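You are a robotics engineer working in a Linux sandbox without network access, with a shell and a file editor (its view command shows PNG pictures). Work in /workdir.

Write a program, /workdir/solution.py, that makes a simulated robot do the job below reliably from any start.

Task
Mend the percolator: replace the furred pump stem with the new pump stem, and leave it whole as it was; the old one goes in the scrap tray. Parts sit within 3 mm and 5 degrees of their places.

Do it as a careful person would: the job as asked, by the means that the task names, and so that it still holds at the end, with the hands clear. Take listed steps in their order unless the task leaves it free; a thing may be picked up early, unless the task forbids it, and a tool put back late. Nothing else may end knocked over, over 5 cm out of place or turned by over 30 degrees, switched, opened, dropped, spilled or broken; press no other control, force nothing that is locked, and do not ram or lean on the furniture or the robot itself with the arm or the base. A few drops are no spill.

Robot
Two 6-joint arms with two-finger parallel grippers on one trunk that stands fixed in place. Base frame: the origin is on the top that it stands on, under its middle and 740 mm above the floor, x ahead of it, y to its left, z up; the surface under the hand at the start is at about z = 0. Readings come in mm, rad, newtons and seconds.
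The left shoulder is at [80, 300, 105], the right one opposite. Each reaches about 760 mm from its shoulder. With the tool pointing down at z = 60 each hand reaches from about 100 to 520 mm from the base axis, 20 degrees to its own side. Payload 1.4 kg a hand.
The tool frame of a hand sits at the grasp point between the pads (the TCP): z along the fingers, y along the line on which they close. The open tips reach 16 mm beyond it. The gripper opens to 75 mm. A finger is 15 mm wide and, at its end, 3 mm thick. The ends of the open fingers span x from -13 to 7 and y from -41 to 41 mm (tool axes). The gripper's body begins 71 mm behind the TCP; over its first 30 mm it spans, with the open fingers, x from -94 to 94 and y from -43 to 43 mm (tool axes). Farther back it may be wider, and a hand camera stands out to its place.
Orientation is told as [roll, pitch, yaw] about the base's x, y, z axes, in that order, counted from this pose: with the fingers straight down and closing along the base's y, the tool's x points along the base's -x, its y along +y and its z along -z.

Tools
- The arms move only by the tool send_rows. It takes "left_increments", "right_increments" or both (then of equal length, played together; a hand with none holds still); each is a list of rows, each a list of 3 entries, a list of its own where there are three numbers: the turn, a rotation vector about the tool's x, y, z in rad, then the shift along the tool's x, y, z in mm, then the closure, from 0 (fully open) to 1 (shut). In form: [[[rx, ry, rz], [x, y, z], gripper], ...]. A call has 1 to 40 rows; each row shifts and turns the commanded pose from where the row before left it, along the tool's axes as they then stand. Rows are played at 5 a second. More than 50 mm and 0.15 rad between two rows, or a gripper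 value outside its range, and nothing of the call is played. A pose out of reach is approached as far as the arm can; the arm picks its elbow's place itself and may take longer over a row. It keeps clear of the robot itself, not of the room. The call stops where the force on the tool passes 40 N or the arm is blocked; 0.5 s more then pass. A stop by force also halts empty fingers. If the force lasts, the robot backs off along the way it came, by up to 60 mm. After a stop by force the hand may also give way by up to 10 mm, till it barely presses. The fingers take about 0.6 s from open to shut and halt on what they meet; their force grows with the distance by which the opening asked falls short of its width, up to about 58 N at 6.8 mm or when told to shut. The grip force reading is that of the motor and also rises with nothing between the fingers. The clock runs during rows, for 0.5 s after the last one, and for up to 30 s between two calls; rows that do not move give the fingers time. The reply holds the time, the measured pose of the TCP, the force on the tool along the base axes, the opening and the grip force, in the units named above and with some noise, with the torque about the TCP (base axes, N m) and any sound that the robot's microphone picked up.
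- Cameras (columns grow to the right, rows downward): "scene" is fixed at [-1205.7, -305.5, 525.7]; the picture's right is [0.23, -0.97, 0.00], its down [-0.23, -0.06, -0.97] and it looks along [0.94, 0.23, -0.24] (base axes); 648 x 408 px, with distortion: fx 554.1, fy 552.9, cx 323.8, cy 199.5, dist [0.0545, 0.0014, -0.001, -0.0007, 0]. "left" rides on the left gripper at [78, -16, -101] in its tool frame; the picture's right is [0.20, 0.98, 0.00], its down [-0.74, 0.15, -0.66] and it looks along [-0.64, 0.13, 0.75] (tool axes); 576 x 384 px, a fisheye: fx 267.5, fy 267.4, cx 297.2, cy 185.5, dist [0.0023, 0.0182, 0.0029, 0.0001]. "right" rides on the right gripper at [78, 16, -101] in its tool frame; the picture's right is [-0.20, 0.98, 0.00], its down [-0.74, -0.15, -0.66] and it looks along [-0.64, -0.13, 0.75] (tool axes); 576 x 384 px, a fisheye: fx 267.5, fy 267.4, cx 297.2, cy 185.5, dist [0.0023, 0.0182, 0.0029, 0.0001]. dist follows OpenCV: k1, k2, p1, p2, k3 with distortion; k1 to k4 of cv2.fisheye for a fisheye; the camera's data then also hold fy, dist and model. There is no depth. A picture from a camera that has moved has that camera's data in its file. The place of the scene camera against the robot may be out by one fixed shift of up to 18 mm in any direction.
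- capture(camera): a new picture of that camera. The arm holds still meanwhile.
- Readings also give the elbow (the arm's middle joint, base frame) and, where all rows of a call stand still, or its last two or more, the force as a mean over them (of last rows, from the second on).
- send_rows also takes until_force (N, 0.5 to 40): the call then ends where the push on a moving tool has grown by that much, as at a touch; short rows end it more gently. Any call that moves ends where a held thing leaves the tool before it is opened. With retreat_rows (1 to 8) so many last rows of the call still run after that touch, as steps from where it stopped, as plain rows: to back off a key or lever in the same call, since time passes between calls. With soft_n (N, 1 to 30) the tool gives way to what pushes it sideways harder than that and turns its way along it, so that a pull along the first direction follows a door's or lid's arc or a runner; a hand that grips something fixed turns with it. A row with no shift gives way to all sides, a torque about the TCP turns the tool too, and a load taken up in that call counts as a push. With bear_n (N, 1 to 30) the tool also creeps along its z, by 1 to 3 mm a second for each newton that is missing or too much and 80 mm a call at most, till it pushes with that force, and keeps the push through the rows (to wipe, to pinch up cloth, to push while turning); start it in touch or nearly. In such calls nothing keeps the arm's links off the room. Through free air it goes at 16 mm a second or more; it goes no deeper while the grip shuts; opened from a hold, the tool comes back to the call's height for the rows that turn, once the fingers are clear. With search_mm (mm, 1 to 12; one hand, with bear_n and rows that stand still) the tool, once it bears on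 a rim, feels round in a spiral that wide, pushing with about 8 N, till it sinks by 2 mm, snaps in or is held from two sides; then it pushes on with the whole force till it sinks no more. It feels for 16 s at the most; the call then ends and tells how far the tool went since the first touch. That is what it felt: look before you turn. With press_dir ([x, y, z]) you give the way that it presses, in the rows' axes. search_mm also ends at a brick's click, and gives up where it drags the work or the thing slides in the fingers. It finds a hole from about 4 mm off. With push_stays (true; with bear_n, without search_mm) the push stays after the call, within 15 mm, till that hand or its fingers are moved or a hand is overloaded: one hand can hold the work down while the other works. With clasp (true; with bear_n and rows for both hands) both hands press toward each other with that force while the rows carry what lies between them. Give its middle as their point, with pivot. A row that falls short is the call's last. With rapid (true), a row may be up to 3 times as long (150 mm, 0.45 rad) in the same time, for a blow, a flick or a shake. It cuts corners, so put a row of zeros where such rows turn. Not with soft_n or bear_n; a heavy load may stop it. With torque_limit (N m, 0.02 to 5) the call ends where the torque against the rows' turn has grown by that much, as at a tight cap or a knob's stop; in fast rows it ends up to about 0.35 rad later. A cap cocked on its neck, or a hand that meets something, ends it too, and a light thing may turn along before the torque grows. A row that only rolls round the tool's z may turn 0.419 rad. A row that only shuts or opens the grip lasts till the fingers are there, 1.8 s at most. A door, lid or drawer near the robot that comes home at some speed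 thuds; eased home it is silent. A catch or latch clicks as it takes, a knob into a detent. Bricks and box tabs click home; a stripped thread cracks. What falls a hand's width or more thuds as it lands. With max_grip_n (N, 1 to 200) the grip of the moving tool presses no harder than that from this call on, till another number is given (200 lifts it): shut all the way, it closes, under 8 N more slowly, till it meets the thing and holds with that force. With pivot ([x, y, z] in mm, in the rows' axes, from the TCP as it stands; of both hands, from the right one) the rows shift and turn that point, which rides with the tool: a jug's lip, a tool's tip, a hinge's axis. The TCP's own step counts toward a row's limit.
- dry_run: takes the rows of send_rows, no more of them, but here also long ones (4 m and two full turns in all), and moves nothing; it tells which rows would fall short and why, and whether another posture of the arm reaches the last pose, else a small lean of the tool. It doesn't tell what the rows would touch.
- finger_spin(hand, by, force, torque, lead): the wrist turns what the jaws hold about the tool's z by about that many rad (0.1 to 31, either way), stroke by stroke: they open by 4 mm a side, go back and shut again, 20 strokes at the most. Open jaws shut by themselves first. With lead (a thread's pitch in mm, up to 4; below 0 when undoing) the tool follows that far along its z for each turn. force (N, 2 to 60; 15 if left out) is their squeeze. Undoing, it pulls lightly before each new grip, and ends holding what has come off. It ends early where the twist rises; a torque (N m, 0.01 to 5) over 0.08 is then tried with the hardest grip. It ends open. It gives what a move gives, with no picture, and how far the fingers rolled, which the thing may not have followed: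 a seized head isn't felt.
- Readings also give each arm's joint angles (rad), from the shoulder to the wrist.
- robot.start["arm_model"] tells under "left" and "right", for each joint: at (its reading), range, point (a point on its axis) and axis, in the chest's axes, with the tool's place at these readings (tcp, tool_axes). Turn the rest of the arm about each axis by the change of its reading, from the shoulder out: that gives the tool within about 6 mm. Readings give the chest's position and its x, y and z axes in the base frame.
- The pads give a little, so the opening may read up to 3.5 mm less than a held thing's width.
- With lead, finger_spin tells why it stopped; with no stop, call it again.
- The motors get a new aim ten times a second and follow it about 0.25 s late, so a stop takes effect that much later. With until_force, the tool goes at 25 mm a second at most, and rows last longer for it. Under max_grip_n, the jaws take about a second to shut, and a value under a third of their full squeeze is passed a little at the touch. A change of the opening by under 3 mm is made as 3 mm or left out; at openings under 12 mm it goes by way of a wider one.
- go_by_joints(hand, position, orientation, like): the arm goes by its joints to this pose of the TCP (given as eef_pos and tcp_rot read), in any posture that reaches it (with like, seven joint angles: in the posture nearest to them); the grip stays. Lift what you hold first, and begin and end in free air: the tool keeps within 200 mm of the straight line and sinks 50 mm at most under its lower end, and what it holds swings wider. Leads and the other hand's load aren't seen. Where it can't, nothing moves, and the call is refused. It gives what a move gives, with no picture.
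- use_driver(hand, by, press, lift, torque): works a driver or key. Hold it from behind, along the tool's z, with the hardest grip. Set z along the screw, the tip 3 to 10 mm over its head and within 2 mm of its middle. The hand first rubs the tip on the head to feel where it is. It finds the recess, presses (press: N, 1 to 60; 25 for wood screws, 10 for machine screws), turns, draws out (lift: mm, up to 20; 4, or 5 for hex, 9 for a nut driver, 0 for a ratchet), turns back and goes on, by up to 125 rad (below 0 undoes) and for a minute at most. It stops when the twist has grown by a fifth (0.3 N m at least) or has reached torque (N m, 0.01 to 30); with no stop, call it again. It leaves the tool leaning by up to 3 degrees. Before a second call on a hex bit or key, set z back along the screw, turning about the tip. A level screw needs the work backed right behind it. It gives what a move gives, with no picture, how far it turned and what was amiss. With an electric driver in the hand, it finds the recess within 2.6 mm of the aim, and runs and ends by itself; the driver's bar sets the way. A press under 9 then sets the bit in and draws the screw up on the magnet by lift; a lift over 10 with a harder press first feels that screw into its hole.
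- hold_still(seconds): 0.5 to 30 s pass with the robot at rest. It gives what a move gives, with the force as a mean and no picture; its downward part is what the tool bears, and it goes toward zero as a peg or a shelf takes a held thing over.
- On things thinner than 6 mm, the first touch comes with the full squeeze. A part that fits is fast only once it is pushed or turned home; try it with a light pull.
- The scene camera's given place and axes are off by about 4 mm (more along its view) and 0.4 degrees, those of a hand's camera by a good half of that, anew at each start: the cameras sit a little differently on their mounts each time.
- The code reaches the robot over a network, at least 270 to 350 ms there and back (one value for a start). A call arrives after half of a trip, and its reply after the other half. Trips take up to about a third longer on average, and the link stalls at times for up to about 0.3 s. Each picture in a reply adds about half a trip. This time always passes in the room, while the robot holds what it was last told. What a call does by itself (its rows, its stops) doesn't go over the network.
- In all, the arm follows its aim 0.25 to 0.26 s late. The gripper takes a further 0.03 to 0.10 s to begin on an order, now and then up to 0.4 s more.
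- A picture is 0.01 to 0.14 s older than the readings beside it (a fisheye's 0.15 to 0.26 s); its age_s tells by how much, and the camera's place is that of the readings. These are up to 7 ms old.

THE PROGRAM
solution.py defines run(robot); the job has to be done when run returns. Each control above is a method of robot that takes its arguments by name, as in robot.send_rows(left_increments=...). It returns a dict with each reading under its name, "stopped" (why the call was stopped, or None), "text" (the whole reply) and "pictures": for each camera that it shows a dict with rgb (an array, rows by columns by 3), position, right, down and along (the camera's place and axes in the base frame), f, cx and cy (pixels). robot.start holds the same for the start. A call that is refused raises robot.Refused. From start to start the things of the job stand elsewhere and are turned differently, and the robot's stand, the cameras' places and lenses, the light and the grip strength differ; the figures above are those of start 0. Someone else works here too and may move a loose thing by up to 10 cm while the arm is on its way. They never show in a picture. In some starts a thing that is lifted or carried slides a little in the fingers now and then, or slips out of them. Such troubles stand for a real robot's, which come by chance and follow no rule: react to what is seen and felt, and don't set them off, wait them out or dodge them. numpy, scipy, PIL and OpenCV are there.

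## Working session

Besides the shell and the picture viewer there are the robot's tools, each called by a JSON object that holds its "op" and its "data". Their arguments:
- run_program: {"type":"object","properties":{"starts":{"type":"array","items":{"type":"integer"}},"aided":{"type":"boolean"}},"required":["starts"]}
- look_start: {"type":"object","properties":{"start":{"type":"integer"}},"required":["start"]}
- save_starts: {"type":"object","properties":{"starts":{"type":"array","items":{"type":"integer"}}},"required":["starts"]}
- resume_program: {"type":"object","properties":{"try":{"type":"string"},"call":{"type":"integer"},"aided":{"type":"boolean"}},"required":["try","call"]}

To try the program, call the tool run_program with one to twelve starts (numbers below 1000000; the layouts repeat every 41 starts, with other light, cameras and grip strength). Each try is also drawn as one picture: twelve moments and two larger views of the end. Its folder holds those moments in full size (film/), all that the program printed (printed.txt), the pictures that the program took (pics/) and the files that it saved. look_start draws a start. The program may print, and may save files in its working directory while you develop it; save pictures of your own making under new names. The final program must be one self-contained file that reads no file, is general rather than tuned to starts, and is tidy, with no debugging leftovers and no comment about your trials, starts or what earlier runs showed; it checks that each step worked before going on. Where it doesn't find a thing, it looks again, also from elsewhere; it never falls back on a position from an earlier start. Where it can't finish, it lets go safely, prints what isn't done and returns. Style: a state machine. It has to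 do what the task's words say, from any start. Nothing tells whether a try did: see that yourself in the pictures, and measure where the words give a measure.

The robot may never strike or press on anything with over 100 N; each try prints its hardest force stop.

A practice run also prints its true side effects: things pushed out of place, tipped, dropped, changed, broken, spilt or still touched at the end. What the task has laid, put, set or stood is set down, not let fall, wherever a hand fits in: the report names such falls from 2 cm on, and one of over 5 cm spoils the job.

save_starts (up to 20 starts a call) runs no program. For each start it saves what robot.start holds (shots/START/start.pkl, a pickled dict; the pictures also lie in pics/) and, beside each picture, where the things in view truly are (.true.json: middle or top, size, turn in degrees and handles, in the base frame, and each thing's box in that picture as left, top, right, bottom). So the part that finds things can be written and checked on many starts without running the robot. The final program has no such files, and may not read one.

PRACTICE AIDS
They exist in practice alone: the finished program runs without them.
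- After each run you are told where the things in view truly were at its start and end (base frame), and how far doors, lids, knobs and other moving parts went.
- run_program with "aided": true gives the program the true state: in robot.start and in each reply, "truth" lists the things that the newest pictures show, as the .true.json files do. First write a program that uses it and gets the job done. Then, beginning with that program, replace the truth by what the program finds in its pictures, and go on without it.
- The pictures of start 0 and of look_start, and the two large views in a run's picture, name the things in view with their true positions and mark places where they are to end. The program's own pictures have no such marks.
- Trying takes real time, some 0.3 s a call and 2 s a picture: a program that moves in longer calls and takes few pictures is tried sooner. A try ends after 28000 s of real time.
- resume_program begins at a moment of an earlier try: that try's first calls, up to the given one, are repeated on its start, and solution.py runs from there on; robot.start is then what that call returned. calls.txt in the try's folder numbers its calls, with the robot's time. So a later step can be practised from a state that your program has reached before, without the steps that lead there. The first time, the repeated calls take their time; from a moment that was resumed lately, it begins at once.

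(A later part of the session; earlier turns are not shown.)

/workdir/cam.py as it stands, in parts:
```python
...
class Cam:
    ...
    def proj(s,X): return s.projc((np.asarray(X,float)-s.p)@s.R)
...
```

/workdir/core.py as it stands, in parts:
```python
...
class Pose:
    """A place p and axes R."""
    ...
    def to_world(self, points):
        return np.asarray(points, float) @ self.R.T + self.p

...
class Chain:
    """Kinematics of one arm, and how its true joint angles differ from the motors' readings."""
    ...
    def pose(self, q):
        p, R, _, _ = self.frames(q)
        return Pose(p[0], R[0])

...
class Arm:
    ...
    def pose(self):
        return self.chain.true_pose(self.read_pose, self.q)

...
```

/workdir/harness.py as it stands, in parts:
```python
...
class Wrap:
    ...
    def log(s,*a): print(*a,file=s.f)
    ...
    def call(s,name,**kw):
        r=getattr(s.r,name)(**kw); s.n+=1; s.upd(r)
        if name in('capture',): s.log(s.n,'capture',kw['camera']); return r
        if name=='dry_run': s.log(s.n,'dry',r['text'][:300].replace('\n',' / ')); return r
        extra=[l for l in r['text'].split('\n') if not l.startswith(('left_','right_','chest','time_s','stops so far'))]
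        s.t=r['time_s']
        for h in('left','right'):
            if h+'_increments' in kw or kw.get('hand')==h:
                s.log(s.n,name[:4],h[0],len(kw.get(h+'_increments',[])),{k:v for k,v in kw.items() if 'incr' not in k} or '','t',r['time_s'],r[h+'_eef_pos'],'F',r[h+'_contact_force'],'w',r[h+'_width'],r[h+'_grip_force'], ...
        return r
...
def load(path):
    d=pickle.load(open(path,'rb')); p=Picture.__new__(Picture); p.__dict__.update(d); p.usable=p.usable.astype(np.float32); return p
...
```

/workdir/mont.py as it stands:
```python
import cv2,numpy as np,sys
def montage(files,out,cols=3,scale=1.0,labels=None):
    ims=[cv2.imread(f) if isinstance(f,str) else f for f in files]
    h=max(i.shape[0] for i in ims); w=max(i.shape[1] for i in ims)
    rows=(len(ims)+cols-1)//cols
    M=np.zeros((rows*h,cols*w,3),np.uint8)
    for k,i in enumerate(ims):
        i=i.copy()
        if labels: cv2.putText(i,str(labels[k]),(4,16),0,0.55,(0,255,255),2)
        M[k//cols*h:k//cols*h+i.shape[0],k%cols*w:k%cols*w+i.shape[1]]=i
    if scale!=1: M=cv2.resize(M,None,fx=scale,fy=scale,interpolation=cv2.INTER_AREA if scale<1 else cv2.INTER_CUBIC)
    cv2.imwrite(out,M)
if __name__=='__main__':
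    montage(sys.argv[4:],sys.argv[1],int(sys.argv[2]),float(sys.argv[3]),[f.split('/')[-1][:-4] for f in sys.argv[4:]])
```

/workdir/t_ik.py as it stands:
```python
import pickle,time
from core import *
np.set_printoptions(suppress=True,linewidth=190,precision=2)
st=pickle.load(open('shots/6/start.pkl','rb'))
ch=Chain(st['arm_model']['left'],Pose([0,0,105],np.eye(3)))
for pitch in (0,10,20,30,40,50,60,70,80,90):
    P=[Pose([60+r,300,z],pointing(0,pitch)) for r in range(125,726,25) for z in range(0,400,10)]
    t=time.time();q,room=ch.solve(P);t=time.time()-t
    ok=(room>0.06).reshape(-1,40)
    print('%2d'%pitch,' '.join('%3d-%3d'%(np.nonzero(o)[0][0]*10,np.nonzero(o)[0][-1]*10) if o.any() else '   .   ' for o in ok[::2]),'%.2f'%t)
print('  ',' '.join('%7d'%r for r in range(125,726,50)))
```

```bash
cd /workdir && cut -c1-250 runs/012_start6/log.txt | grep -v capture | sed -n 12,400p | awk '/   T/{if($0==l)next; l=$0} {print}' | cut -c1-210 | head -230
```

```text
cal right 0.45612694017530264 1066 [-0.   0.2 -0.3  1.5 -1.  -0.7] [ 5.4 -2.1 -1.1] [3.1 0.6 0.6]
lid [[-17.2 -44.5  13.3]
 [ -1.9   3.7  -5.8]
 [  0.7  -1.7  -4.4]
 [  4.1  16.1 -15.2]]
22 send r 9  t 36.0 [276.1, -338.6, 219.7] F [0.3, -0.5, 0.4] w 75.0 0.0 right joints allow a turn about the tool's z of: [2.269, -2.269]
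23 send l 7  t 38.2 [330.2, 299.9, 232.8] F [0.7, 0.2, -0.5] w 75.0 0.1 left joints allow a turn about the tool's z of: [2.094, -2.094]
24 send l 1  t 39.2 [330.3, 300.0, 232.8] F [0.4, -0.6, -0.4] w 75.0 0.1 left joints allow a turn about the tool's z of: [2.094, -2.094]
26 send l 8  t 42.2 [230.5, 444.0, 213.1] F [-0.2, -0.7, -1.1] w 75.0 0.1 left joints allow a turn about the tool's z of: [2.269, -2.269]
28 send l 10  t 45.6 [258.1, 334.9, 207.5] F [-1.0, 0.1, 0.1] w 75.0 0.0 left joints allow a turn about the tool's z of: [1.745, -2.618]
30 send l 8  t 48.5 [303.4, 211.4, 264.2] F [1.0, -0.7, 0.8] w 75.0 0.0 left joints allow a turn about the tool's z of: [3.142, -1.222]
32 send l 10  t 51.8 [235.9, 200.4, 207.0] F [0.4, 0.4, 0.8] w 75.0 0.1 left joints allow a turn about the tool's z of: [2.269, -2.269]
34 send l 12  t 55.6 [252.2, 108.6, 237.8] F [1.3, 1.0, -0.7] w 75.0 0.0 left joints allow a turn about the tool's z of: [1.222, -3.142]
36 send l 8  t 58.5 [175.7, 135.4, 281.9] F [-0.1, 0.2, 1.0] w 75.0 0.1 left joints allow a turn about the tool's z of: [2.269, -2.269]
38 send l 6  t 61.0 [155.1, 134.6, 207.2] F [0.4, 0.8, -1.1] w 75.0 0.0 left joints allow a turn about the tool's z of: [2.618, -1.745]
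40 send l 9  t 64.2 [75.6, 120.1, 206.3] F [-0.4, -1.3, 0.0] w 75.0 0.0 left joints allow a turn about the tool's z of: [2.269, -2.269]
42 send l 9  t 67.3 [290.6, 139.9, 228.2] F [-1.3, 0.7, -1.0] w 75.0 0.0 left joints allow a turn about the tool's z of: [2.094, -2.094]
cal left 0.34131208150653825 649 [ 0.   0.   0.   3.  -0.6  1.6] [12.5  3.  -2.4] [-0.3  0.1 -0. ]
lid [[-0.8  2.2 -2.7]
 [-2.6  0.9 -2.8]
 [-1.6  2.7 -2. ]
 [-2.1  2.8 -1.9]]
44 send l 8  t 71.2 [274.8, 343.1, 225.7] F [0.2, -1.1, 1.5] w 75.0 0.0 left joints allow a turn about the tool's z of: [2.094, -2.269]
CHECKPOINT cal call 44
45 dry every row is in reach
cmd [275.3 343.3 225.7]
46 send r 26  t 76.6 [388.2, -41.0, 193.9] F [-0.8, -0.9, -1.3] w 53.1 0.0 right hand out of reach, approached as far as the arm can: row 21 (row 21: joint 4 at its end (1 is at the shoulder); short by 16.0 mm 
   T percopot [321.0, 145.0] [0.0, 125.0] t0 | newstem [216.0, -125.0] [0.0, 137.0] t0 | percolid [318.0, 150.0] [119.0, 166.0] t0 | scraptray [400.0, -200.0] [0.0, 28.0] t0 | spreaplat [318.0, 150.0] [115.0, 1
48 send r 5  t 78.3 [385.8, -11.1, 178.4] F [0.3, 0.1, 0.8] w 53.1 0.1 right hand out of reach, approached as far as the arm can: row 2 (row 2: joint 4 at its end (1 is at the shoulder); short by 11.0 mm and 0.
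50 send r 12  t 82.0 [374.3, 77.8, 104.7] F [0.4, 0.5, 0.1] w 53.1 0.0 right joints allow a turn about the tool's z of: [0.0, -0.698]
   miss [-1.   0.1 -2.1] lag [0. 0. 0.] ang 0.55
51 send r 1  t 83.1 [373.6, 78.3, 100.3] F [1.4, 0.7, 0.6] w 53.1 0.0 right joints allow a turn about the tool's z of: [0.175, -0.698]
   miss [-0.2 -0.4  2.3] lag [-1.   0.1 -2.1] ang 0.25
52 send r 1  t 84.1 [374.5, 79.1, 103.9] F [-1.8, -1.9, -1.4] w 53.1 0.0 right joints allow a turn about the tool's z of: [0.0, -0.698]
   miss [-1.1 -1.2 -1.3] lag [-1.2 -0.3  0.2] ang 0.48
53 send r 1  t 85.3 [372.4, 77.3, 101.2] F [1.3, 1.8, 1.2] w 53.1 0.2 right joints allow a turn about the tool's z of: [0.175, -0.698]
   miss [1.  0.6 1.4] lag [-2.3 -1.5 -1. ]
55 send r 4 {'max_grip_n': 30} t 89.0 [372.1, 75.9, 100.8] F [-1.3, -0.7, 0.1] w 14.7 28.5 right joints allow a turn about the tool's z of: [0.175, -0.698]
56 send l 8  t 91.6 [262.6, 176.3, 220.1] F [0.1, -0.1, 0.0] w 75.0 0.0 left joints allow a turn about the tool's z of: [2.269, -2.269]
   T percopot [321.0, 145.0] [0.0, 126.0] t0 | newstem [216.0, -125.0] [0.0, 137.0] t0 | percolid [318.0, 150.0] [119.0, 167.0] t0 | scraptray [400.0, -200.0] [0.0, 28.0] t0 | spreaplat [318.0, 150.0] [115.0, 1
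58 send l 3  t 93.6 [316.9, 146.1, 200.0] F [-1.2, 1.0, -0.2] w 60.0 0.0 left joints allow a turn about the tool's z of: [2.094, -2.094]
59 send l 1  t 94.7 [316.6, 144.4, 191.0] F [0.3, -0.9, 0.8] w 60.0 0.0 left joints allow a turn about the tool's z of: [2.094, -2.094]
   miss [0.6 0.2 0.4] lag [0. 0. 0.] ang 0.25
60 send l 1  t 95.7 [316.6, 144.4, 190.9] F [1.2, -0.9, -0.1] w 60.0 0.1 left joints allow a turn about the tool's z of: [2.094, -2.094]
   miss [0.6 0.2 0.5] lag [0.6 0.2 0.4] ang 0.37
61 send l 1  t 96.8 [317.5, 144.8, 191.5] F [0.2, 0.6, -0.5] w 60.0 0.1 left joints allow a turn about the tool's z of: [2.094, -2.094]
   miss [-0.3 -0.1 -0.1] lag [1.2 0.5 0.8]
63 send l 3  t 98.7 [317.3, 146.7, 163.1] F [-0.4, 1.7, 3.7] w 60.0 0.0 left joints allow a turn about the tool's z of: [2.094, -2.094]
   miss [ 0.2 -2.1 -1.6] lag [1.2 0.5 0.8] ang 0.16
64 send l 1  t 99.9 [316.6, 144.6, 162.4] F [-1.7, 1.7, 5.5] w 60.0 0.1 left joints allow a turn about the tool's z of: [2.094, -2.094]
   miss [ 0.9 -0.1 -0.9] lag [ 1.4 -1.7 -0.8] ang 0.28
65 send l 1  t 101.1 [317.2, 144.2, 161.9] F [-2.6, 4.0, 6.8] w 59.7 0.1 left joints allow a turn about the tool's z of: [2.094, -2.094]
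   miss [ 0.3  0.3 -0.4] lag [ 2.3 -1.8 -1.8] ang 0.28
66 send l 1  t 102.1 [317.3, 144.2, 161.6] F [-2.8, 3.5, 8.2] w 59.7 0.2 left joints allow a turn about the tool's z of: [2.094, -2.094]
   miss [ 0.2  0.3 -0.1] lag [ 2.5 -1.5 -2.2]
   T percopot [325.0, 141.0] [-1.0, 127.0] t1 | newstem [216.0, -125.0] [0.0, 137.0] t0 | percolid [322.0, 145.0] [119.0, 168.0] t1 | scraptray [400.0, -200.0] [0.0, 28.0] t0 | spreaplat [322.0, 145.0] [115.0, 
68 send l 4 {'max_grip_n': 30} t 105.6 [317.3, 143.4, 162.5] F [-2.7, 1.9, 13.0] w 28.8 26.8 left joints allow a turn about the tool's z of: [2.094, -2.094]
   T percopot [325.0, 142.0] [0.0, 125.0] t0 | newstem [216.0, -125.0] [0.0, 137.0] t0 | percolid [322.0, 147.0] [119.0, 166.0] t0 | scraptray [400.0, -200.0] [0.0, 28.0] t0 | spreaplat [321.0, 147.0] [115.0, 1
70 send l 7  t 108.4 [316.4, 145.0, 171.1] F [0.1, 0.6, -1.1] w 28.8 26.1 left joints allow a turn about the tool's z of: [2.094, -2.094] heard: pop
   T percopot [321.0, 146.0] [0.0, 126.0] t0 | newstem [216.0, -125.0] [0.0, 137.0] t0 | percolid [321.0, 148.0] [126.0, 174.0] t1 | scraptray [400.0, -200.0] [0.0, 28.0] t0 | spreaplat [317.0, 151.0] [115.0, 1
72 send r 2  t 110.5 [371.0, 76.1, 100.7] F [1.2, 1.5, 0.5] w 49.8 0.0 right joints allow a turn about the tool's z of: [0.175, -0.698]
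73 send r 5  t 111.6 [376.3, 70.3, 112.1] F [-1.1, -1.8, -3.5] w 49.8 0.1 right hand out of reach, approached as far as the arm can: row 1 (row 1: joint 4 at its end (1 is at the shoulder); short by 10.0 mm and
74 send r 6  t 112.6 [378.0, 63.7, 119.4] F [0.4, 1.8, -0.4] w 49.8 0.0 right hand out of reach, approached as far as the arm can: row 1 (row 1: joint 4 at its end (1 is at the shoulder); short by 12.0 mm and 0
   T percopot [321.0, 145.0] [0.0, 125.0] t0 | newstem [216.0, -125.0] [0.0, 137.0] t0 | percolid [324.0, 145.0] [128.0, 177.0] t1 | scraptray [400.0, -200.0] [0.0, 28.0] t0 | spreaplat [317.0, 151.0] [115.0, 1
76 send l 4  t 114.8 [318.7, 143.8, 227.8] F [-0.3, -0.1, -0.8] w 28.8 26.3 left joints allow a turn about the tool's z of: [2.094, -2.094]
   T percopot [321.0, 145.0] [0.0, 125.0] t0 | newstem [216.0, -125.0] [0.0, 137.0] t0 | percolid [322.0, 146.0] [183.0, 231.0] t0 | scraptray [400.0, -200.0] [0.0, 28.0] t0 | spreaplat [317.0, 151.0] [115.0, 1
78 send l 22  t 120.5 [234.5, 487.5, 50.6] F [0.1, -0.2, 1.4] w 28.8 26.7 left joints allow a turn about the tool's z of: [2.094, -2.269]
   T percopot [321.0, 145.0] [0.0, 125.0] t0 | newstem [216.0, -125.0] [0.0, 137.0] t0 | percolid [242.0, 479.0] [5.0, 53.0] t1 | scraptray [400.0, -200.0] [0.0, 28.0] t0 | spreaplat [317.0, 151.0] [115.0, 130.
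80 send l 6 {'until_force': 4} t 122.5 [234.3, 487.1, 45.3] F [0.2, -0.6, -0.5] w 28.8 26.4 left joints allow a turn about the tool's z of: [2.094, -2.269] stopped in row 3 (left hand): the force on the tool ch
   touch dz 3.51519143328958
81 send l 2  t 124.0 [234.3, 487.8, 45.0] F [-0.6, -0.2, -0.4] w 49.8 0.0 left joints allow a turn about the tool's z of: [2.094, -2.269]
82 send l 2  t 125.2 [237.4, 484.6, 82.3] F [-0.2, -0.2, 0.0] w 49.8 0.1 left joints allow a turn about the tool's z of: [2.094, -2.269]
   T percopot [321.0, 145.0] [0.0, 125.0] t0 | newstem [216.0, -125.0] [0.0, 137.0] t0 | percolid [241.0, 479.0] [0.0, 47.0] t0 | scraptray [400.0, -200.0] [0.0, 28.0] t0 | spreaplat [317.0, 151.0] [115.0, 130.
84 send l 2  t 127.0 [236.8, 485.8, 124.2] F [-0.9, -0.2, -1.2] w 74.7 0.1 left joints allow a turn about the tool's z of: [2.094, -2.269]
86 send l 4  t 129.1 [235.6, 483.0, 219.7] F [-0.3, -0.9, -0.6] w 74.7 0.1 left joints allow a turn about the tool's z of: [2.094, -2.269]
88 send l 14  t 133.2 [260.7, 176.9, 219.9] F [-0.6, -0.1, -0.8] w 74.7 0.1 left joints allow a turn about the tool's z of: [2.269, -2.269]
90 send l 3  t 135.4 [315.9, 146.4, 186.6] F [1.2, -0.6, 1.5] w 44.7 0.1 left joints allow a turn about the tool's z of: [2.094, -2.094]
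91 send l 1  t 136.5 [315.3, 147.0, 177.0] F [0.2, -0.9, -0.4] w 44.7 0.1 left joints allow a turn about the tool's z of: [2.094, -2.094]
   miss [-2.7  0.4  1.7] lag [ 2.5 -1.5 -2.2] ang 0.13
92 send l 1  t 137.5 [313.3, 146.1, 178.1] F [1.0, 0.3, -0.1] w 44.7 0.1 left joints allow a turn about the tool's z of: [2.094, -2.094]
   miss [-0.8  1.2  0.6] lag [-0.2 -1.2 -0.5] ang 0.19
93 send l 1  t 138.5 [312.9, 147.0, 178.8] F [-0.2, -0.2, -0.9] w 44.7 0.1 left joints allow a turn about the tool's z of: [2.094, -2.094]
   miss [-0.4  0.3 -0.1] lag [-1.   0.   0.1] ang 0.25
94 send l 1  t 139.5 [311.8, 147.0, 179.0] F [0.0, -0.2, 0.3] w 44.7 0.0 left joints allow a turn about the tool's z of: [2.094, -2.094]
   miss [ 0.7  0.3 -0.3] lag [-1.4  0.4 -0.1]
96 send l 4  t 141.7 [315.1, 145.2, 147.4] F [-0.8, 0.6, 3.7] w 44.7 0.0 left joints allow a turn about the tool's z of: [2.094, -2.094]
   miss [-2.3  2.  -3.4] lag [-1.4  0.4 -0.1] ang 1.37
97 send l 1  t 142.7 [315.4, 144.5, 145.2] F [-1.5, 1.9, 5.2] w 44.7 0.3 left joints allow a turn about the tool's z of: [2.094, -2.094]
   miss [-2.6  2.7 -1. ] lag [-3.7  2.3 -3.4] ang 2.22
98 send l 1  t 143.8 [313.1, 146.6, 144.0] F [-0.3, 0.7, 4.3] w 44.7 0.0 left joints allow a turn about the tool's z of: [2.094, -2.094]
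   miss [-0.3  0.6  0.2] lag [-6.3  5.  -4.4] ang 2.24
99 send l 1  t 144.8 [312.8, 146.6, 143.9] F [-0.2, 0.6, 2.8] w 44.7 0.1 left joints allow a turn about the tool's z of: [2.094, -2.094]
   miss [0.  0.6 0.3] lag [-6.6  5.6 -4.2]
101 send l 4 {'max_grip_n': 20} t 148.5 [310.0, 149.5, 142.2] F [1.4, -0.1, 4.0] w 20.1 16.4 left joints allow a turn about the tool's z of: [2.094, -2.094]
   T percopot [321.0, 145.0] [0.0, 125.0] t0 | newstem [216.0, -125.0] [0.0, 137.0] t0 | percolid [241.0, 479.0] [0.0, 47.0] t0 | scraptray [400.0, -200.0] [0.0, 28.0] t0 | spreaplat [317.0, 151.0] [114.0, 131.
103 send l 5  t 150.8 [305.5, 152.2, 173.9] F [-0.9, 0.8, -0.5] w 20.1 16.6 left joints allow a turn about the tool's z of: [2.094, -2.094]
   T percopot [321.0, 145.0] [0.0, 125.0] t0 | newstem [216.0, -125.0] [0.0, 137.0] t0 | percolid [241.0, 479.0] [0.0, 47.0] t0 | scraptray [400.0, -200.0] [0.0, 28.0] t0 | spreaplat [312.0, 155.0] [146.0, 162.
105 send l 3  t 152.7 [304.3, 153.6, 218.8] F [-0.9, 0.8, -1.1] w 20.1 16.2 left joints allow a turn about the tool's z of: [2.094, -2.094]
   T percopot [321.0, 145.0] [0.0, 125.0] t0 | newstem [216.0, -125.0] [0.0, 137.0] t0 | percolid [241.0, 479.0] [0.0, 47.0] t0 | scraptray [400.0, -200.0] [0.0, 28.0] t0 | spreaplat [310.0, 155.0] [191.0, 207.
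107 send l 17  t 157.5 [295.2, 375.3, 33.0] F [-0.8, 0.3, 0.7] w 20.1 16.1 left joints allow a turn about the tool's z of: [2.094, -2.269]
   T percopot [321.0, 145.0] [0.0, 125.0] t0 | newstem [216.0, -125.0] [0.0, 137.0] t0 | percolid [241.0, 479.0] [0.0, 47.0] t0 | scraptray [400.0, -200.0] [0.0, 28.0] t0 | spreaplat [302.0, 371.0] [5.0, 22.0] 
109 send l 6 {'until_force': 4} t 159.6 [296.4, 376.7, 27.4] F [0.6, -0.1, -0.8] w 20.1 16.1 left joints allow a turn about the tool's z of: [2.094, -2.269] stopped in row 4 (left hand): the force on the tool c
   touch dz -0.5250227304871444
110 send l 2  t 161.1 [296.1, 376.1, 27.6] F [0.7, 0.0, 0.2] w 50.1 0.0 left joints allow a turn about the tool's z of: [2.094, -2.269]
111 send l 2  t 162.4 [289.3, 380.3, 61.7] F [-0.3, 0.3, -0.4] w 50.1 0.0 left joints allow a turn about the tool's z of: [2.094, -2.269]
   T percopot [321.0, 145.0] [0.0, 125.0] t0 | newstem [216.0, -125.0] [0.0, 137.0] t0 | percolid [241.0, 479.0] [0.0, 47.0] t0 | scraptray [400.0, -200.0] [0.0, 28.0] t0 | spreaplat [303.0, 372.0] [0.0, 15.0] 
113 send l 3  t 164.3 [289.6, 383.0, 125.0] F [-0.1, -0.8, -1.0] w 75.0 0.1 left joints allow a turn about the tool's z of: [2.094, -2.269]
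115 send l 4  t 166.4 [287.5, 380.6, 217.4] F [-1.5, -0.3, -0.1] w 75.0 0.1 left joints allow a turn about the tool's z of: [2.094, -2.269]
CHECKPOINT spr call 116
117 send l 8  t 169.3 [254.5, 181.9, 216.4] F [-0.8, 1.4, -0.6] w 75.0 0.1 left joints allow a turn about the tool's z of: [2.269, -2.269]
119 send l 3  t 171.2 [308.0, 152.8, 177.3] F [0.1, -0.2, 0.9] w 60.0 0.0 left joints allow a turn about the tool's z of: [2.094, -2.094]
120 send l 1  t 172.3 [308.7, 151.8, 168.7] F [-0.4, 0.6, 0.2] w 45.0 0.0 left joints allow a turn about the tool's z of: [2.094, -2.094]
   miss [ 5.6 -5.3  2.1] lag [-6.6  5.6 -4.2] ang 0.18
121 send l 1  t 173.4 [313.1, 147.8, 169.7] F [-1.2, 2.2, 0.3] w 35.7 0.1 left joints allow a turn about the tool's z of: [2.094, -2.094]
   miss [ 1.1 -1.4  1.2] lag [-1.   0.3 -2.1] ang 0.20
122 send l 1  t 174.4 [312.6, 148.3, 170.7] F [-1.2, 1.4, -1.1] w 35.7 0.2 left joints allow a turn about the tool's z of: [2.094, -2.094]
   miss [ 1.6 -1.9  0. ] lag [ 0.1 -1.1 -0.9] ang 0.89
123 send l 1  t 175.5 [313.4, 147.2, 170.3] F [-2.3, 2.7, 0.3] w 35.7 0.0 left joints allow a turn about the tool's z of: [2.094, -2.094]
   miss [ 0.8 -0.8  0.4] lag [ 1.7 -3.1 -0.9]
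125 send l 5  t 177.8 [320.9, 139.5, 135.8] F [-5.0, 7.9, 13.2] w 35.4 0.0 left joints allow a turn about the tool's z of: [2.094, -2.094]
   miss [-6.4  6.6 -9.3] lag [ 1.7 -3.1 -0.9] ang 1.94
126 send l 1  t 178.8 [323.1, 137.3, 129.9] F [-3.4, 5.3, 13.6] w 35.7 0.1 left joints allow a turn about the tool's z of: [2.094, -2.094]
   miss [-8.6  8.9 -2.6] lag [ -4.7   3.5 -10.2] ang 5.03
127 send l 1  t 179.8 [319.0, 141.0, 127.7] F [-1.6, 1.7, 11.8] w 35.7 0.0 left joints allow a turn about the tool's z of: [2.094, -2.094]
   miss [-4.4  5.3 -0.2] lag [-13.3  12.4 -12.8] ang 6.35
128 send l 1  t 180.8 [298.8, 159.2, 116.4] F [0.8, -1.1, -0.2] w 36.0 0.0 left joints allow a turn about the tool's z of: [2.094, -2.094]
   miss [ 16.  -12.9   9.5] lag [-17.8  17.7 -12.9]
   T percopot [321.0, 145.0] [0.0, 125.0] t0 | newstem [216.0, -125.0] [0.0, 137.0] t0 | percolid [241.0, 479.0] [0.0, 47.0] t0 | scraptray [400.0, -200.0] [0.0, 28.0] t0 | spreaplat [303.0, 372.0] [0.0, 15.0] 
130 send l 4 {'max_grip_n': 25} t 184.5 [296.6, 162.8, 114.9] F [-0.8, 0.1, 0.1] w 2.7 29.0 left joints allow a turn about the tool's z of: [2.094, -2.094]
   T percopot [321.0, 145.0] [0.0, 125.0] t0 | newstem [216.0, -125.0] [0.0, 137.0] t0 | percolid [241.0, 479.0] [0.0, 47.0] t0 | scraptray [400.0, -200.0] [0.0, 28.0] t0 | spreaplat [303.0, 372.0] [0.0, 15.0] 
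132 send l 11  t 188.1 [295.1, 162.6, 194.0] F [-1.1, 0.5, -1.1] w 2.7 28.5 left joints allow a turn about the tool's z of: [2.094, -2.094]
   T percopot [321.0, 145.0] [0.0, 125.0] t0 | newstem [216.0, -125.0] [0.0, 137.0] t0 | percolid [241.0, 479.0] [0.0, 47.0] t0 | scraptray [400.0, -200.0] [0.0, 28.0] t0 | spreaplat [303.0, 372.0] [0.0, 15.0] 
134 send l 2  t 189.8 [295.4, 162.7, 220.5] F [-0.8, 0.5, -1.5] w 2.7 29.1 left joints allow a turn about the tool's z of: [2.094, -2.094]
   T percopot [321.0, 145.0] [0.0, 125.0] t0 | newstem [216.0, -125.0] [0.0, 137.0] t0 | percolid [241.0, 479.0] [0.0, 47.0] t0 | scraptray [400.0, -200.0] [0.0, 28.0] t0 | spreaplat [303.0, 372.0] [0.0, 15.0] 
136 send l 16  t 191.8 [334.2, 232.7, 220.0] F [0.5, 0.0, -0.5] w 0.0 42.4 left joints allow a turn about the tool's z of: [2.094, -2.269] stopped in row 4 (left hand): the held thing left the tool; the command
   T percopot [321.0, 146.0] [0.0, 125.0] t0 | newstem [216.0, -125.0] [0.0, 137.0] t0 | percolid [241.0, 479.0] [0.0, 47.0] t0 | scraptray [400.0, -200.0] [0.0, 28.0] t0 | spreaplat [303.0, 372.0] [0.0, 15.0] 
138 send l 40 {'until_force': 4} t 201.1 [379.9, 288.3, 125.2] F [0.0, -1.3, 0.3] w 0.0 42.1 left joints allow a turn about the tool's z of: [2.094, -2.269]
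139 send l 34 {'until_force': 4} t 208.8 [419.2, 334.8, 43.7] F [-0.5, -0.2, 0.1] w 0.0 42.6 left joints allow a turn about the tool's z of: [2.094, -2.094]
   touch dz -7.829503892644347
140 send l 2  t 210.4 [420.3, 335.1, 43.5] F [0.1, -0.3, 0.3] w 49.5 0.0 left joints allow a turn about the tool's z of: [2.094, -2.094]
141 send l 2  t 211.7 [419.5, 334.3, 82.1] F [0.7, 0.2, -0.2] w 49.5 0.0 left joints allow a turn about the tool's z of: [2.094, -2.094]
143 send l 2  t 213.4 [419.1, 335.4, 125.8] F [-0.3, 0.0, -0.8] w 74.4 0.1 left joints allow a turn about the tool's z of: [2.094, -2.094]
145 send l 4  t 215.6 [418.7, 335.4, 221.7] F [-1.6, 0.5, -0.6] w 74.4 0.1 left joints allow a turn about the tool's z of: [2.094, -2.094]
CHECKPOINT bas call 146
147 send l 9  t 218.7 [261.6, 178.0, 223.3] F [1.0, -0.4, 1.0] w 74.4 0.0 left joints allow a turn about the tool's z of: [2.269, -2.269]
149 send l 3  t 220.6 [315.0, 145.5, 192.5] F [-0.8, 0.2, -0.9] w 54.6 0.0 left joints allow a turn about the tool's z of: [2.094, -2.094]
150 send l 1  t 221.6 [317.3, 144.8, 184.6] F [1.6, -0.8, 1.1] w 38.4 0.0 left joints allow a turn about the tool's z of: [2.094, -2.094]
   miss [-2.8  1.4 -2.5] lag [0. 0. 0.] ang 0.54
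151 send l 1  t 222.6 [315.0, 145.4, 182.8] F [0.6, -0.4, 2.2] w 35.4 0.1 left joints allow a turn about the tool's z of: [2.094, -2.094]
   miss [-0.6  0.8 -0.6] lag [-2.8  1.4 -2.5] ang 1.17
152 send l 1  t 223.7 [315.3, 146.2, 182.1] F [1.7, -1.2, 2.9] w 35.4 0.1 left joints allow a turn about the tool's z of: [2.094, -2.094]
   miss [-0.9  0.   0.2] lag [-3.4  2.3 -3.1] ang 1.40
153 send l 1  t 224.8 [315.0, 145.7, 182.1] F [-0.1, -1.2, 1.8] w 35.4 0.0 left joints allow a turn about the tool's z of: [2.094, -2.094]
   miss [-0.6  0.5  0.2] lag [-4.3  2.3 -3. ]
155 send l 4  t 226.8 [320.1, 140.4, 157.4] F [-4.0, -0.7, 16.0] w 35.1 0.1 left joints allow a turn about the tool's z of: [2.094, -2.094]
   miss [-5.6  5.7 -9.3] lag [-4.3  2.3 -3. ] ang 4.37
156 send l 1  t 227.8 [320.5, 142.6, 153.5] F [-3.9, -3.4, 23.4] w 35.1 0.0 left joints allow a turn about the tool's z of: [2.094, -2.094]
   miss [-6.1  3.6 -4.9] lag [-10.    8.  -12.2] ang 6.28
157 send l 1  t 228.9 [319.9, 144.1, 153.1] F [-6.1, -2.6, 28.7] w 35.1 0.1 left joints allow a turn about the tool's z of: [2.094, -2.094]
   miss [-5.7  2.2 -4.1] lag [-16.1  11.6 -17.1] ang 8.03
158 send l 1  t 230.0 [319.3, 144.6, 153.2] F [-5.5, -2.5, 30.2] w 35.1 0.1 left joints allow a turn about the tool's z of: [2.094, -2.094]
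   miss [-5.2  1.8 -3.9] lag [-21.7  13.8 -21.1]
   T percopot [321.0, 147.0] [-1.0, 128.0] t1 | newstem [216.0, -125.0] [0.0, 137.0] t0 | percolid [241.0, 479.0] [0.0, 47.0] t0 | scraptray [400.0, -200.0] [0.0, 28.0] t0 | spreaplat [303.0, 372.0] [0.0, 15.0]
160 send l 4 {'max_grip_n': 30} t 233.6 [316.0, 143.8, 147.0] F [-2.4, -0.8, 15.0] w 6.0 42.7 left joints allow a turn about the tool's z of: [2.094, -2.094]
   T percopot [323.0, 149.0] [0.0, 125.0] t0 | newstem [216.0, -125.0] [0.0, 137.0] t0 | percolid [241.0, 479.0] [0.0, 47.0] t0 | scraptray [400.0, -200.0] [0.0, 28.0] t0 | spreaplat [303.0, 372.0] [0.0, 15.0] 
162 send l 17  t 238.4 [291.7, 156.1, 261.0] F [-0.4, -0.4, -2.1] w 5.1 25.6 left joints allow a turn about the tool's z of: [2.094, -2.094]
   T percopot [318.0, 166.0] [0.0, 125.0] t0 | newstem [216.0, -125.0] [0.0, 137.0] t0 | percolid [241.0, 479.0] [0.0, 47.0] t0 | scraptray [400.0, -200.0] [0.0, 28.0] t0 | spreaplat [303.0, 372.0] [0.0, 15.0] 
164 send l 1  t 240.0 [291.4, 155.8, 263.3] F [0.5, -0.3, -2.3] w 5.1 26.0 left joints allow a turn about the tool's z of: [2.094, -2.094]
   T percopot [318.0, 166.0] [0.0, 125.0] t0 | newstem [216.0, -125.0] [0.0, 137.0] t0 | percolid [241.0, 479.0] [0.0, 47.0] t0 | scraptray [400.0, -200.0] [0.0, 28.0] t0 | spreaplat [303.0, 372.0] [0.0, 15.0] 
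166 send l 13  t 243.9 [153.2, 52.5, 143.1] F [-8.3, 6.9, 30.8] w 6.0 31.6 left joints allow a turn about the tool's z of: [2.269, -2.094]
   T percopot [226.0, 123.0] [0.0, 126.0] t0 | newstem [216.0, -125.0] [0.0, 137.0] t0 | percolid [241.0, 479.0] [0.0, 47.0] t0 | scraptray [400.0, -200.0] [0.0, 28.0] t0 | spreaplat [303.0, 372.0] [0.0, 15.0] 
168 send l 6 {'until_force': 4} t 245.6 [156.9, 51.2, 148.8] F [-2.6, 1.6, 13.7] w 5.4 29.1 left joints allow a turn about the tool's z of: [2.269, -2.094] stopped in row 2 (left hand): the force on the tool ch
   touch dz 4.937366386782315
169 send l 2  t 248.4 [158.6, 51.2, 152.6] F [-0.2, 0.1, 0.1] w 49.5 0.0 left joints allow a turn about the tool's z of: [2.269, -2.094]
170 send l 2  t 249.7 [141.6, 61.0, 161.2] F [0.3, -1.0, -0.8] w 49.5 0.0 left joints allow a turn about the tool's z of: [2.443, -1.92]
   T percopot [227.0, 122.0] [0.0, 125.0] t0 | newstem [216.0, -125.0] [0.0, 137.0] t0 | percolid [241.0, 479.0] [0.0, 47.0] t0 | scraptray [400.0, -200.0] [0.0, 28.0] t0 | spreaplat [303.0, 372.0] [0.0, 15.0] 
172 send l 1  t 251.3 [142.5, 60.6, 160.7] F [-0.4, -0.7, 0.6] w 74.4 0.2 left joints allow a turn about the tool's z of: [2.269, -2.094]
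   T percopot [227.0, 122.0] [0.0, 125.0] t0 | newstem [216.0, -125.0] [0.0, 137.0] t0 | percolid [241.0, 479.0] [0.0, 47.0] t0 | scraptray [400.0, -200.0] [0.0, 28.0] t0 | spreaplat [303.0, 372.0] [0.0, 15.0] 
174 send l 2  t 253.0 [140.0, 63.4, 193.9] F [0.4, 1.6, -2.0] w 74.4 0.0 left joints allow a turn about the tool's z of: [2.269, -2.094]
CHECKPOINT old call 175
176 send l 8  t 255.9 [298.6, 157.9, 181.6] F [-0.1, 0.2, -1.1] w 74.4 0.0 left joints allow a turn about the tool's z of: [2.094, -2.094]
   T percopot [229.0, 123.0] [0.0, 125.0] t0 | newstem [216.0, -125.0] [0.0, 137.0] t0 | percolid [241.0, 479.0] [0.0, 47.0] t0 | scraptray [400.0, -200.0] [0.0, 28.0] t0 | spreaplat [303.0, 372.0] [0.0, 15.0] 
178 send l 4  t 257.8 [310.8, 149.6, 165.7] F [-7.4, 6.9, 12.0] w 74.4 0.0 left hand out of reach, approached as far as the arm can: row 3 (row 3: the arm would meet the other arm; short by 10.0 mm and 0.052 ra
   T percopot [229.0, 123.0] [0.0, 125.0] t0 | newstem [216.0, -125.0] [0.0, 137.0] t0 | percolid [241.0, 479.0] [0.0, 47.0] t0 | scraptray [400.0, -200.0] [0.0, 28.0] t0 | spreaplat [303.0, 372.0] [0.0, 15.0] 
180 send l 3  t 259.3 [310.8, 149.6, 165.5] F [-6.5, 7.4, 11.9] w 74.4 0.0 left hand out of reach, approached as far as the arm can: row 1 (row 1: the arm would meet the other arm; short by 24.0 mm and 0.017 ra
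182 send l 3  t 261.3 [270.0, 170.7, 216.2] F [0.5, 0.1, 0.1] w 74.4 0.1 left joints allow a turn about the tool's z of: [2.269, -2.094]
   T percopot [229.0, 123.0] [0.0, 125.0] t0 | newstem [216.0, -125.0] [0.0, 137.0] t0 | percolid [241.0, 479.0] [0.0, 47.0] t0 | scraptray [400.0, -200.0] [0.0, 28.0] t0 | spreaplat [303.0, 372.0] [0.0, 15.0] 
184 send l 1  t 262.9 [269.9, 170.7, 216.2] F [0.4, 0.5, 0.2] w 74.4 0.0 left joints allow a turn about the tool's z of: [2.269, -2.094]
CHECKPOINT empty call 184
```

View /workdir/runs/012_start6/film.png

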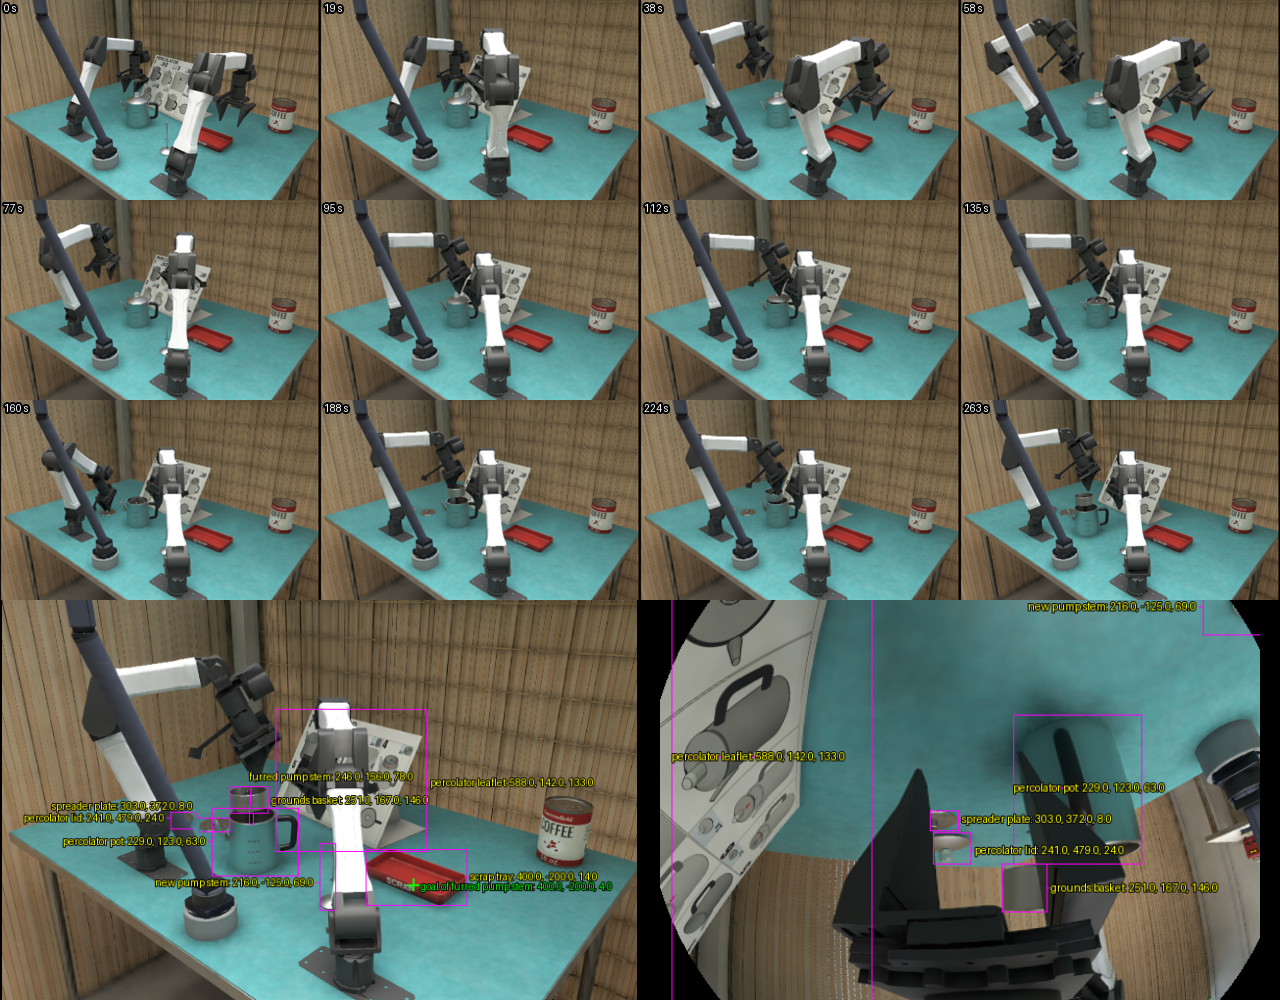

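```bash
cd /workdir && sed -i "s/if not l.startswith(('left_','right_','chest','time_s','stops so far'))/if not l.startswith(('left_','right_','chest','time_s','stops so far','left joints','right joints'))/" harness.py
cat > t_body.py <<'E'
import pickle,sys
from core import *
from mont import montage
from cam import Cam
O=[]
for s,h in ((2,'right'),(28,'right'),(15,'left'),(18,'left')):
    st=pickle.load(open(f'shots/{s}/start.pkl','rb'));C=Cam(st['pictures']['scene'])
    ch=Chain(st['arm_model'][h],Pose([0,0,105],np.eye(3)));q=np.array(st[h+'_joint angles'])[Chain.JOINTS];T=ch.pose(q)
    k=4;u=C.proj(T.to_world([0,0,-110]));x0,y0=(u-[95,100]).astype(int).clip(0)
    im=cv2.resize(np.ascontiguousarray(st['pictures']['scene']['rgb'][y0:y0+200,x0:x0+190,::-1]),None,fx=k,fy=k,interpolation=cv2.INTER_CUBIC)
    im=(255*(im/255.)**0.6).astype(np.uint8)
    def pt(p): return tuple(((C.proj(T.to_world(p))-[x0,y0]+.5)*k).astype(int).tolist())
    for z in (-71,-101):
        B=[(-94,-43,z),(94,-43,z),(94,43,z),(-94,43,z)]
        for a,b in zip(B,B[1:]+B[:1]): cv2.line(im,pt(a),pt(b),(0,255,255),1)
    for p in [(0,0,0),(0,40,16),(0,-40,16),(78,16*(1 if h=='right' else -1),-101),(0,0,-186)]: cv2.circle(im,pt(p),3,(0,0,255),-1)
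    O.append(im)
montage(O,'v/m.png',2,1,list('abcd'))
E
python t_body.py
```

```text
(no output)
```

View /workdir/v/m.png

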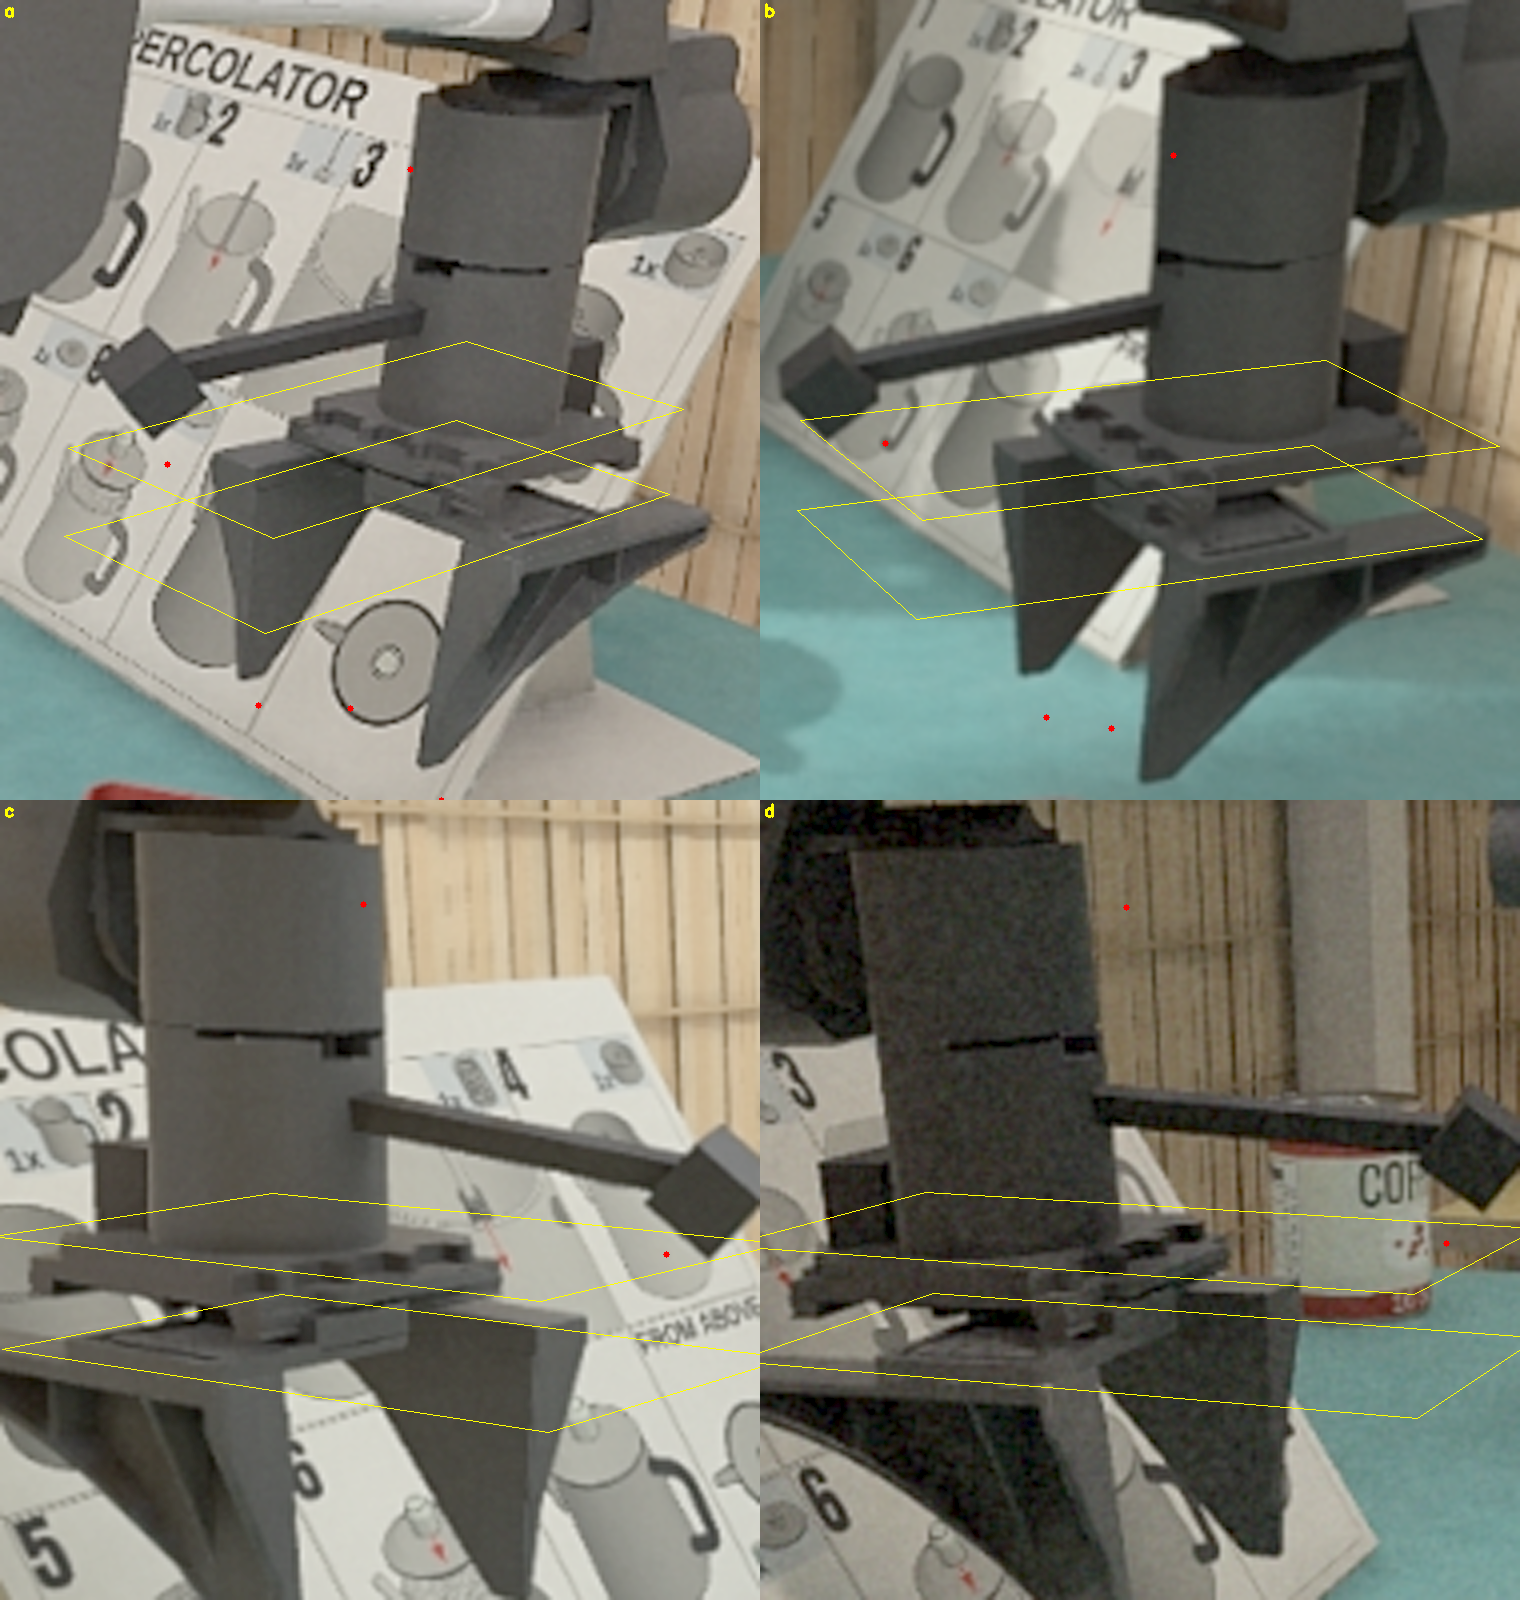

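```bash
cd /workdir && cat > view.py <<'E'
"""view.py run cols zoom name[:x:y:w:h] ... (upright pictures) -> v/m.png"""
import sys,glob
from harness import load
from mont import montage
import numpy as np,cv2
def path(run,n): return glob.glob('/workdir/runs/%03d_*'%int(run))[0]+f'/p/{n}.pkl'
if __name__=='__main__':
    k=float(sys.argv[3]);O=[];L=[]
    for a in sys.argv[4:]:
        n,*b=a.split(':');run=sys.argv[1]
        if '/' in n: run,n=n.split('/')
        im=np.ascontiguousarray(load(path(run,n)).rgb[::-1,::-1,::-1])
        if b: x,y,w,h=map(int,b);im=im[y:y+h,x:x+w]
        O.append(cv2.resize(im,None,fx=k,fy=k,interpolation=cv2.INTER_CUBIC));L.append(n)
    montage(O,'v/m.png',int(sys.argv[2]),1,L)
E
python view.py 12 3 0.9 lid_far lid_hover lid_held lid_put spr_far spr_hover spr_held spr_put bas_far bas_hover old_held old_put2
```

```text
(no output)
```

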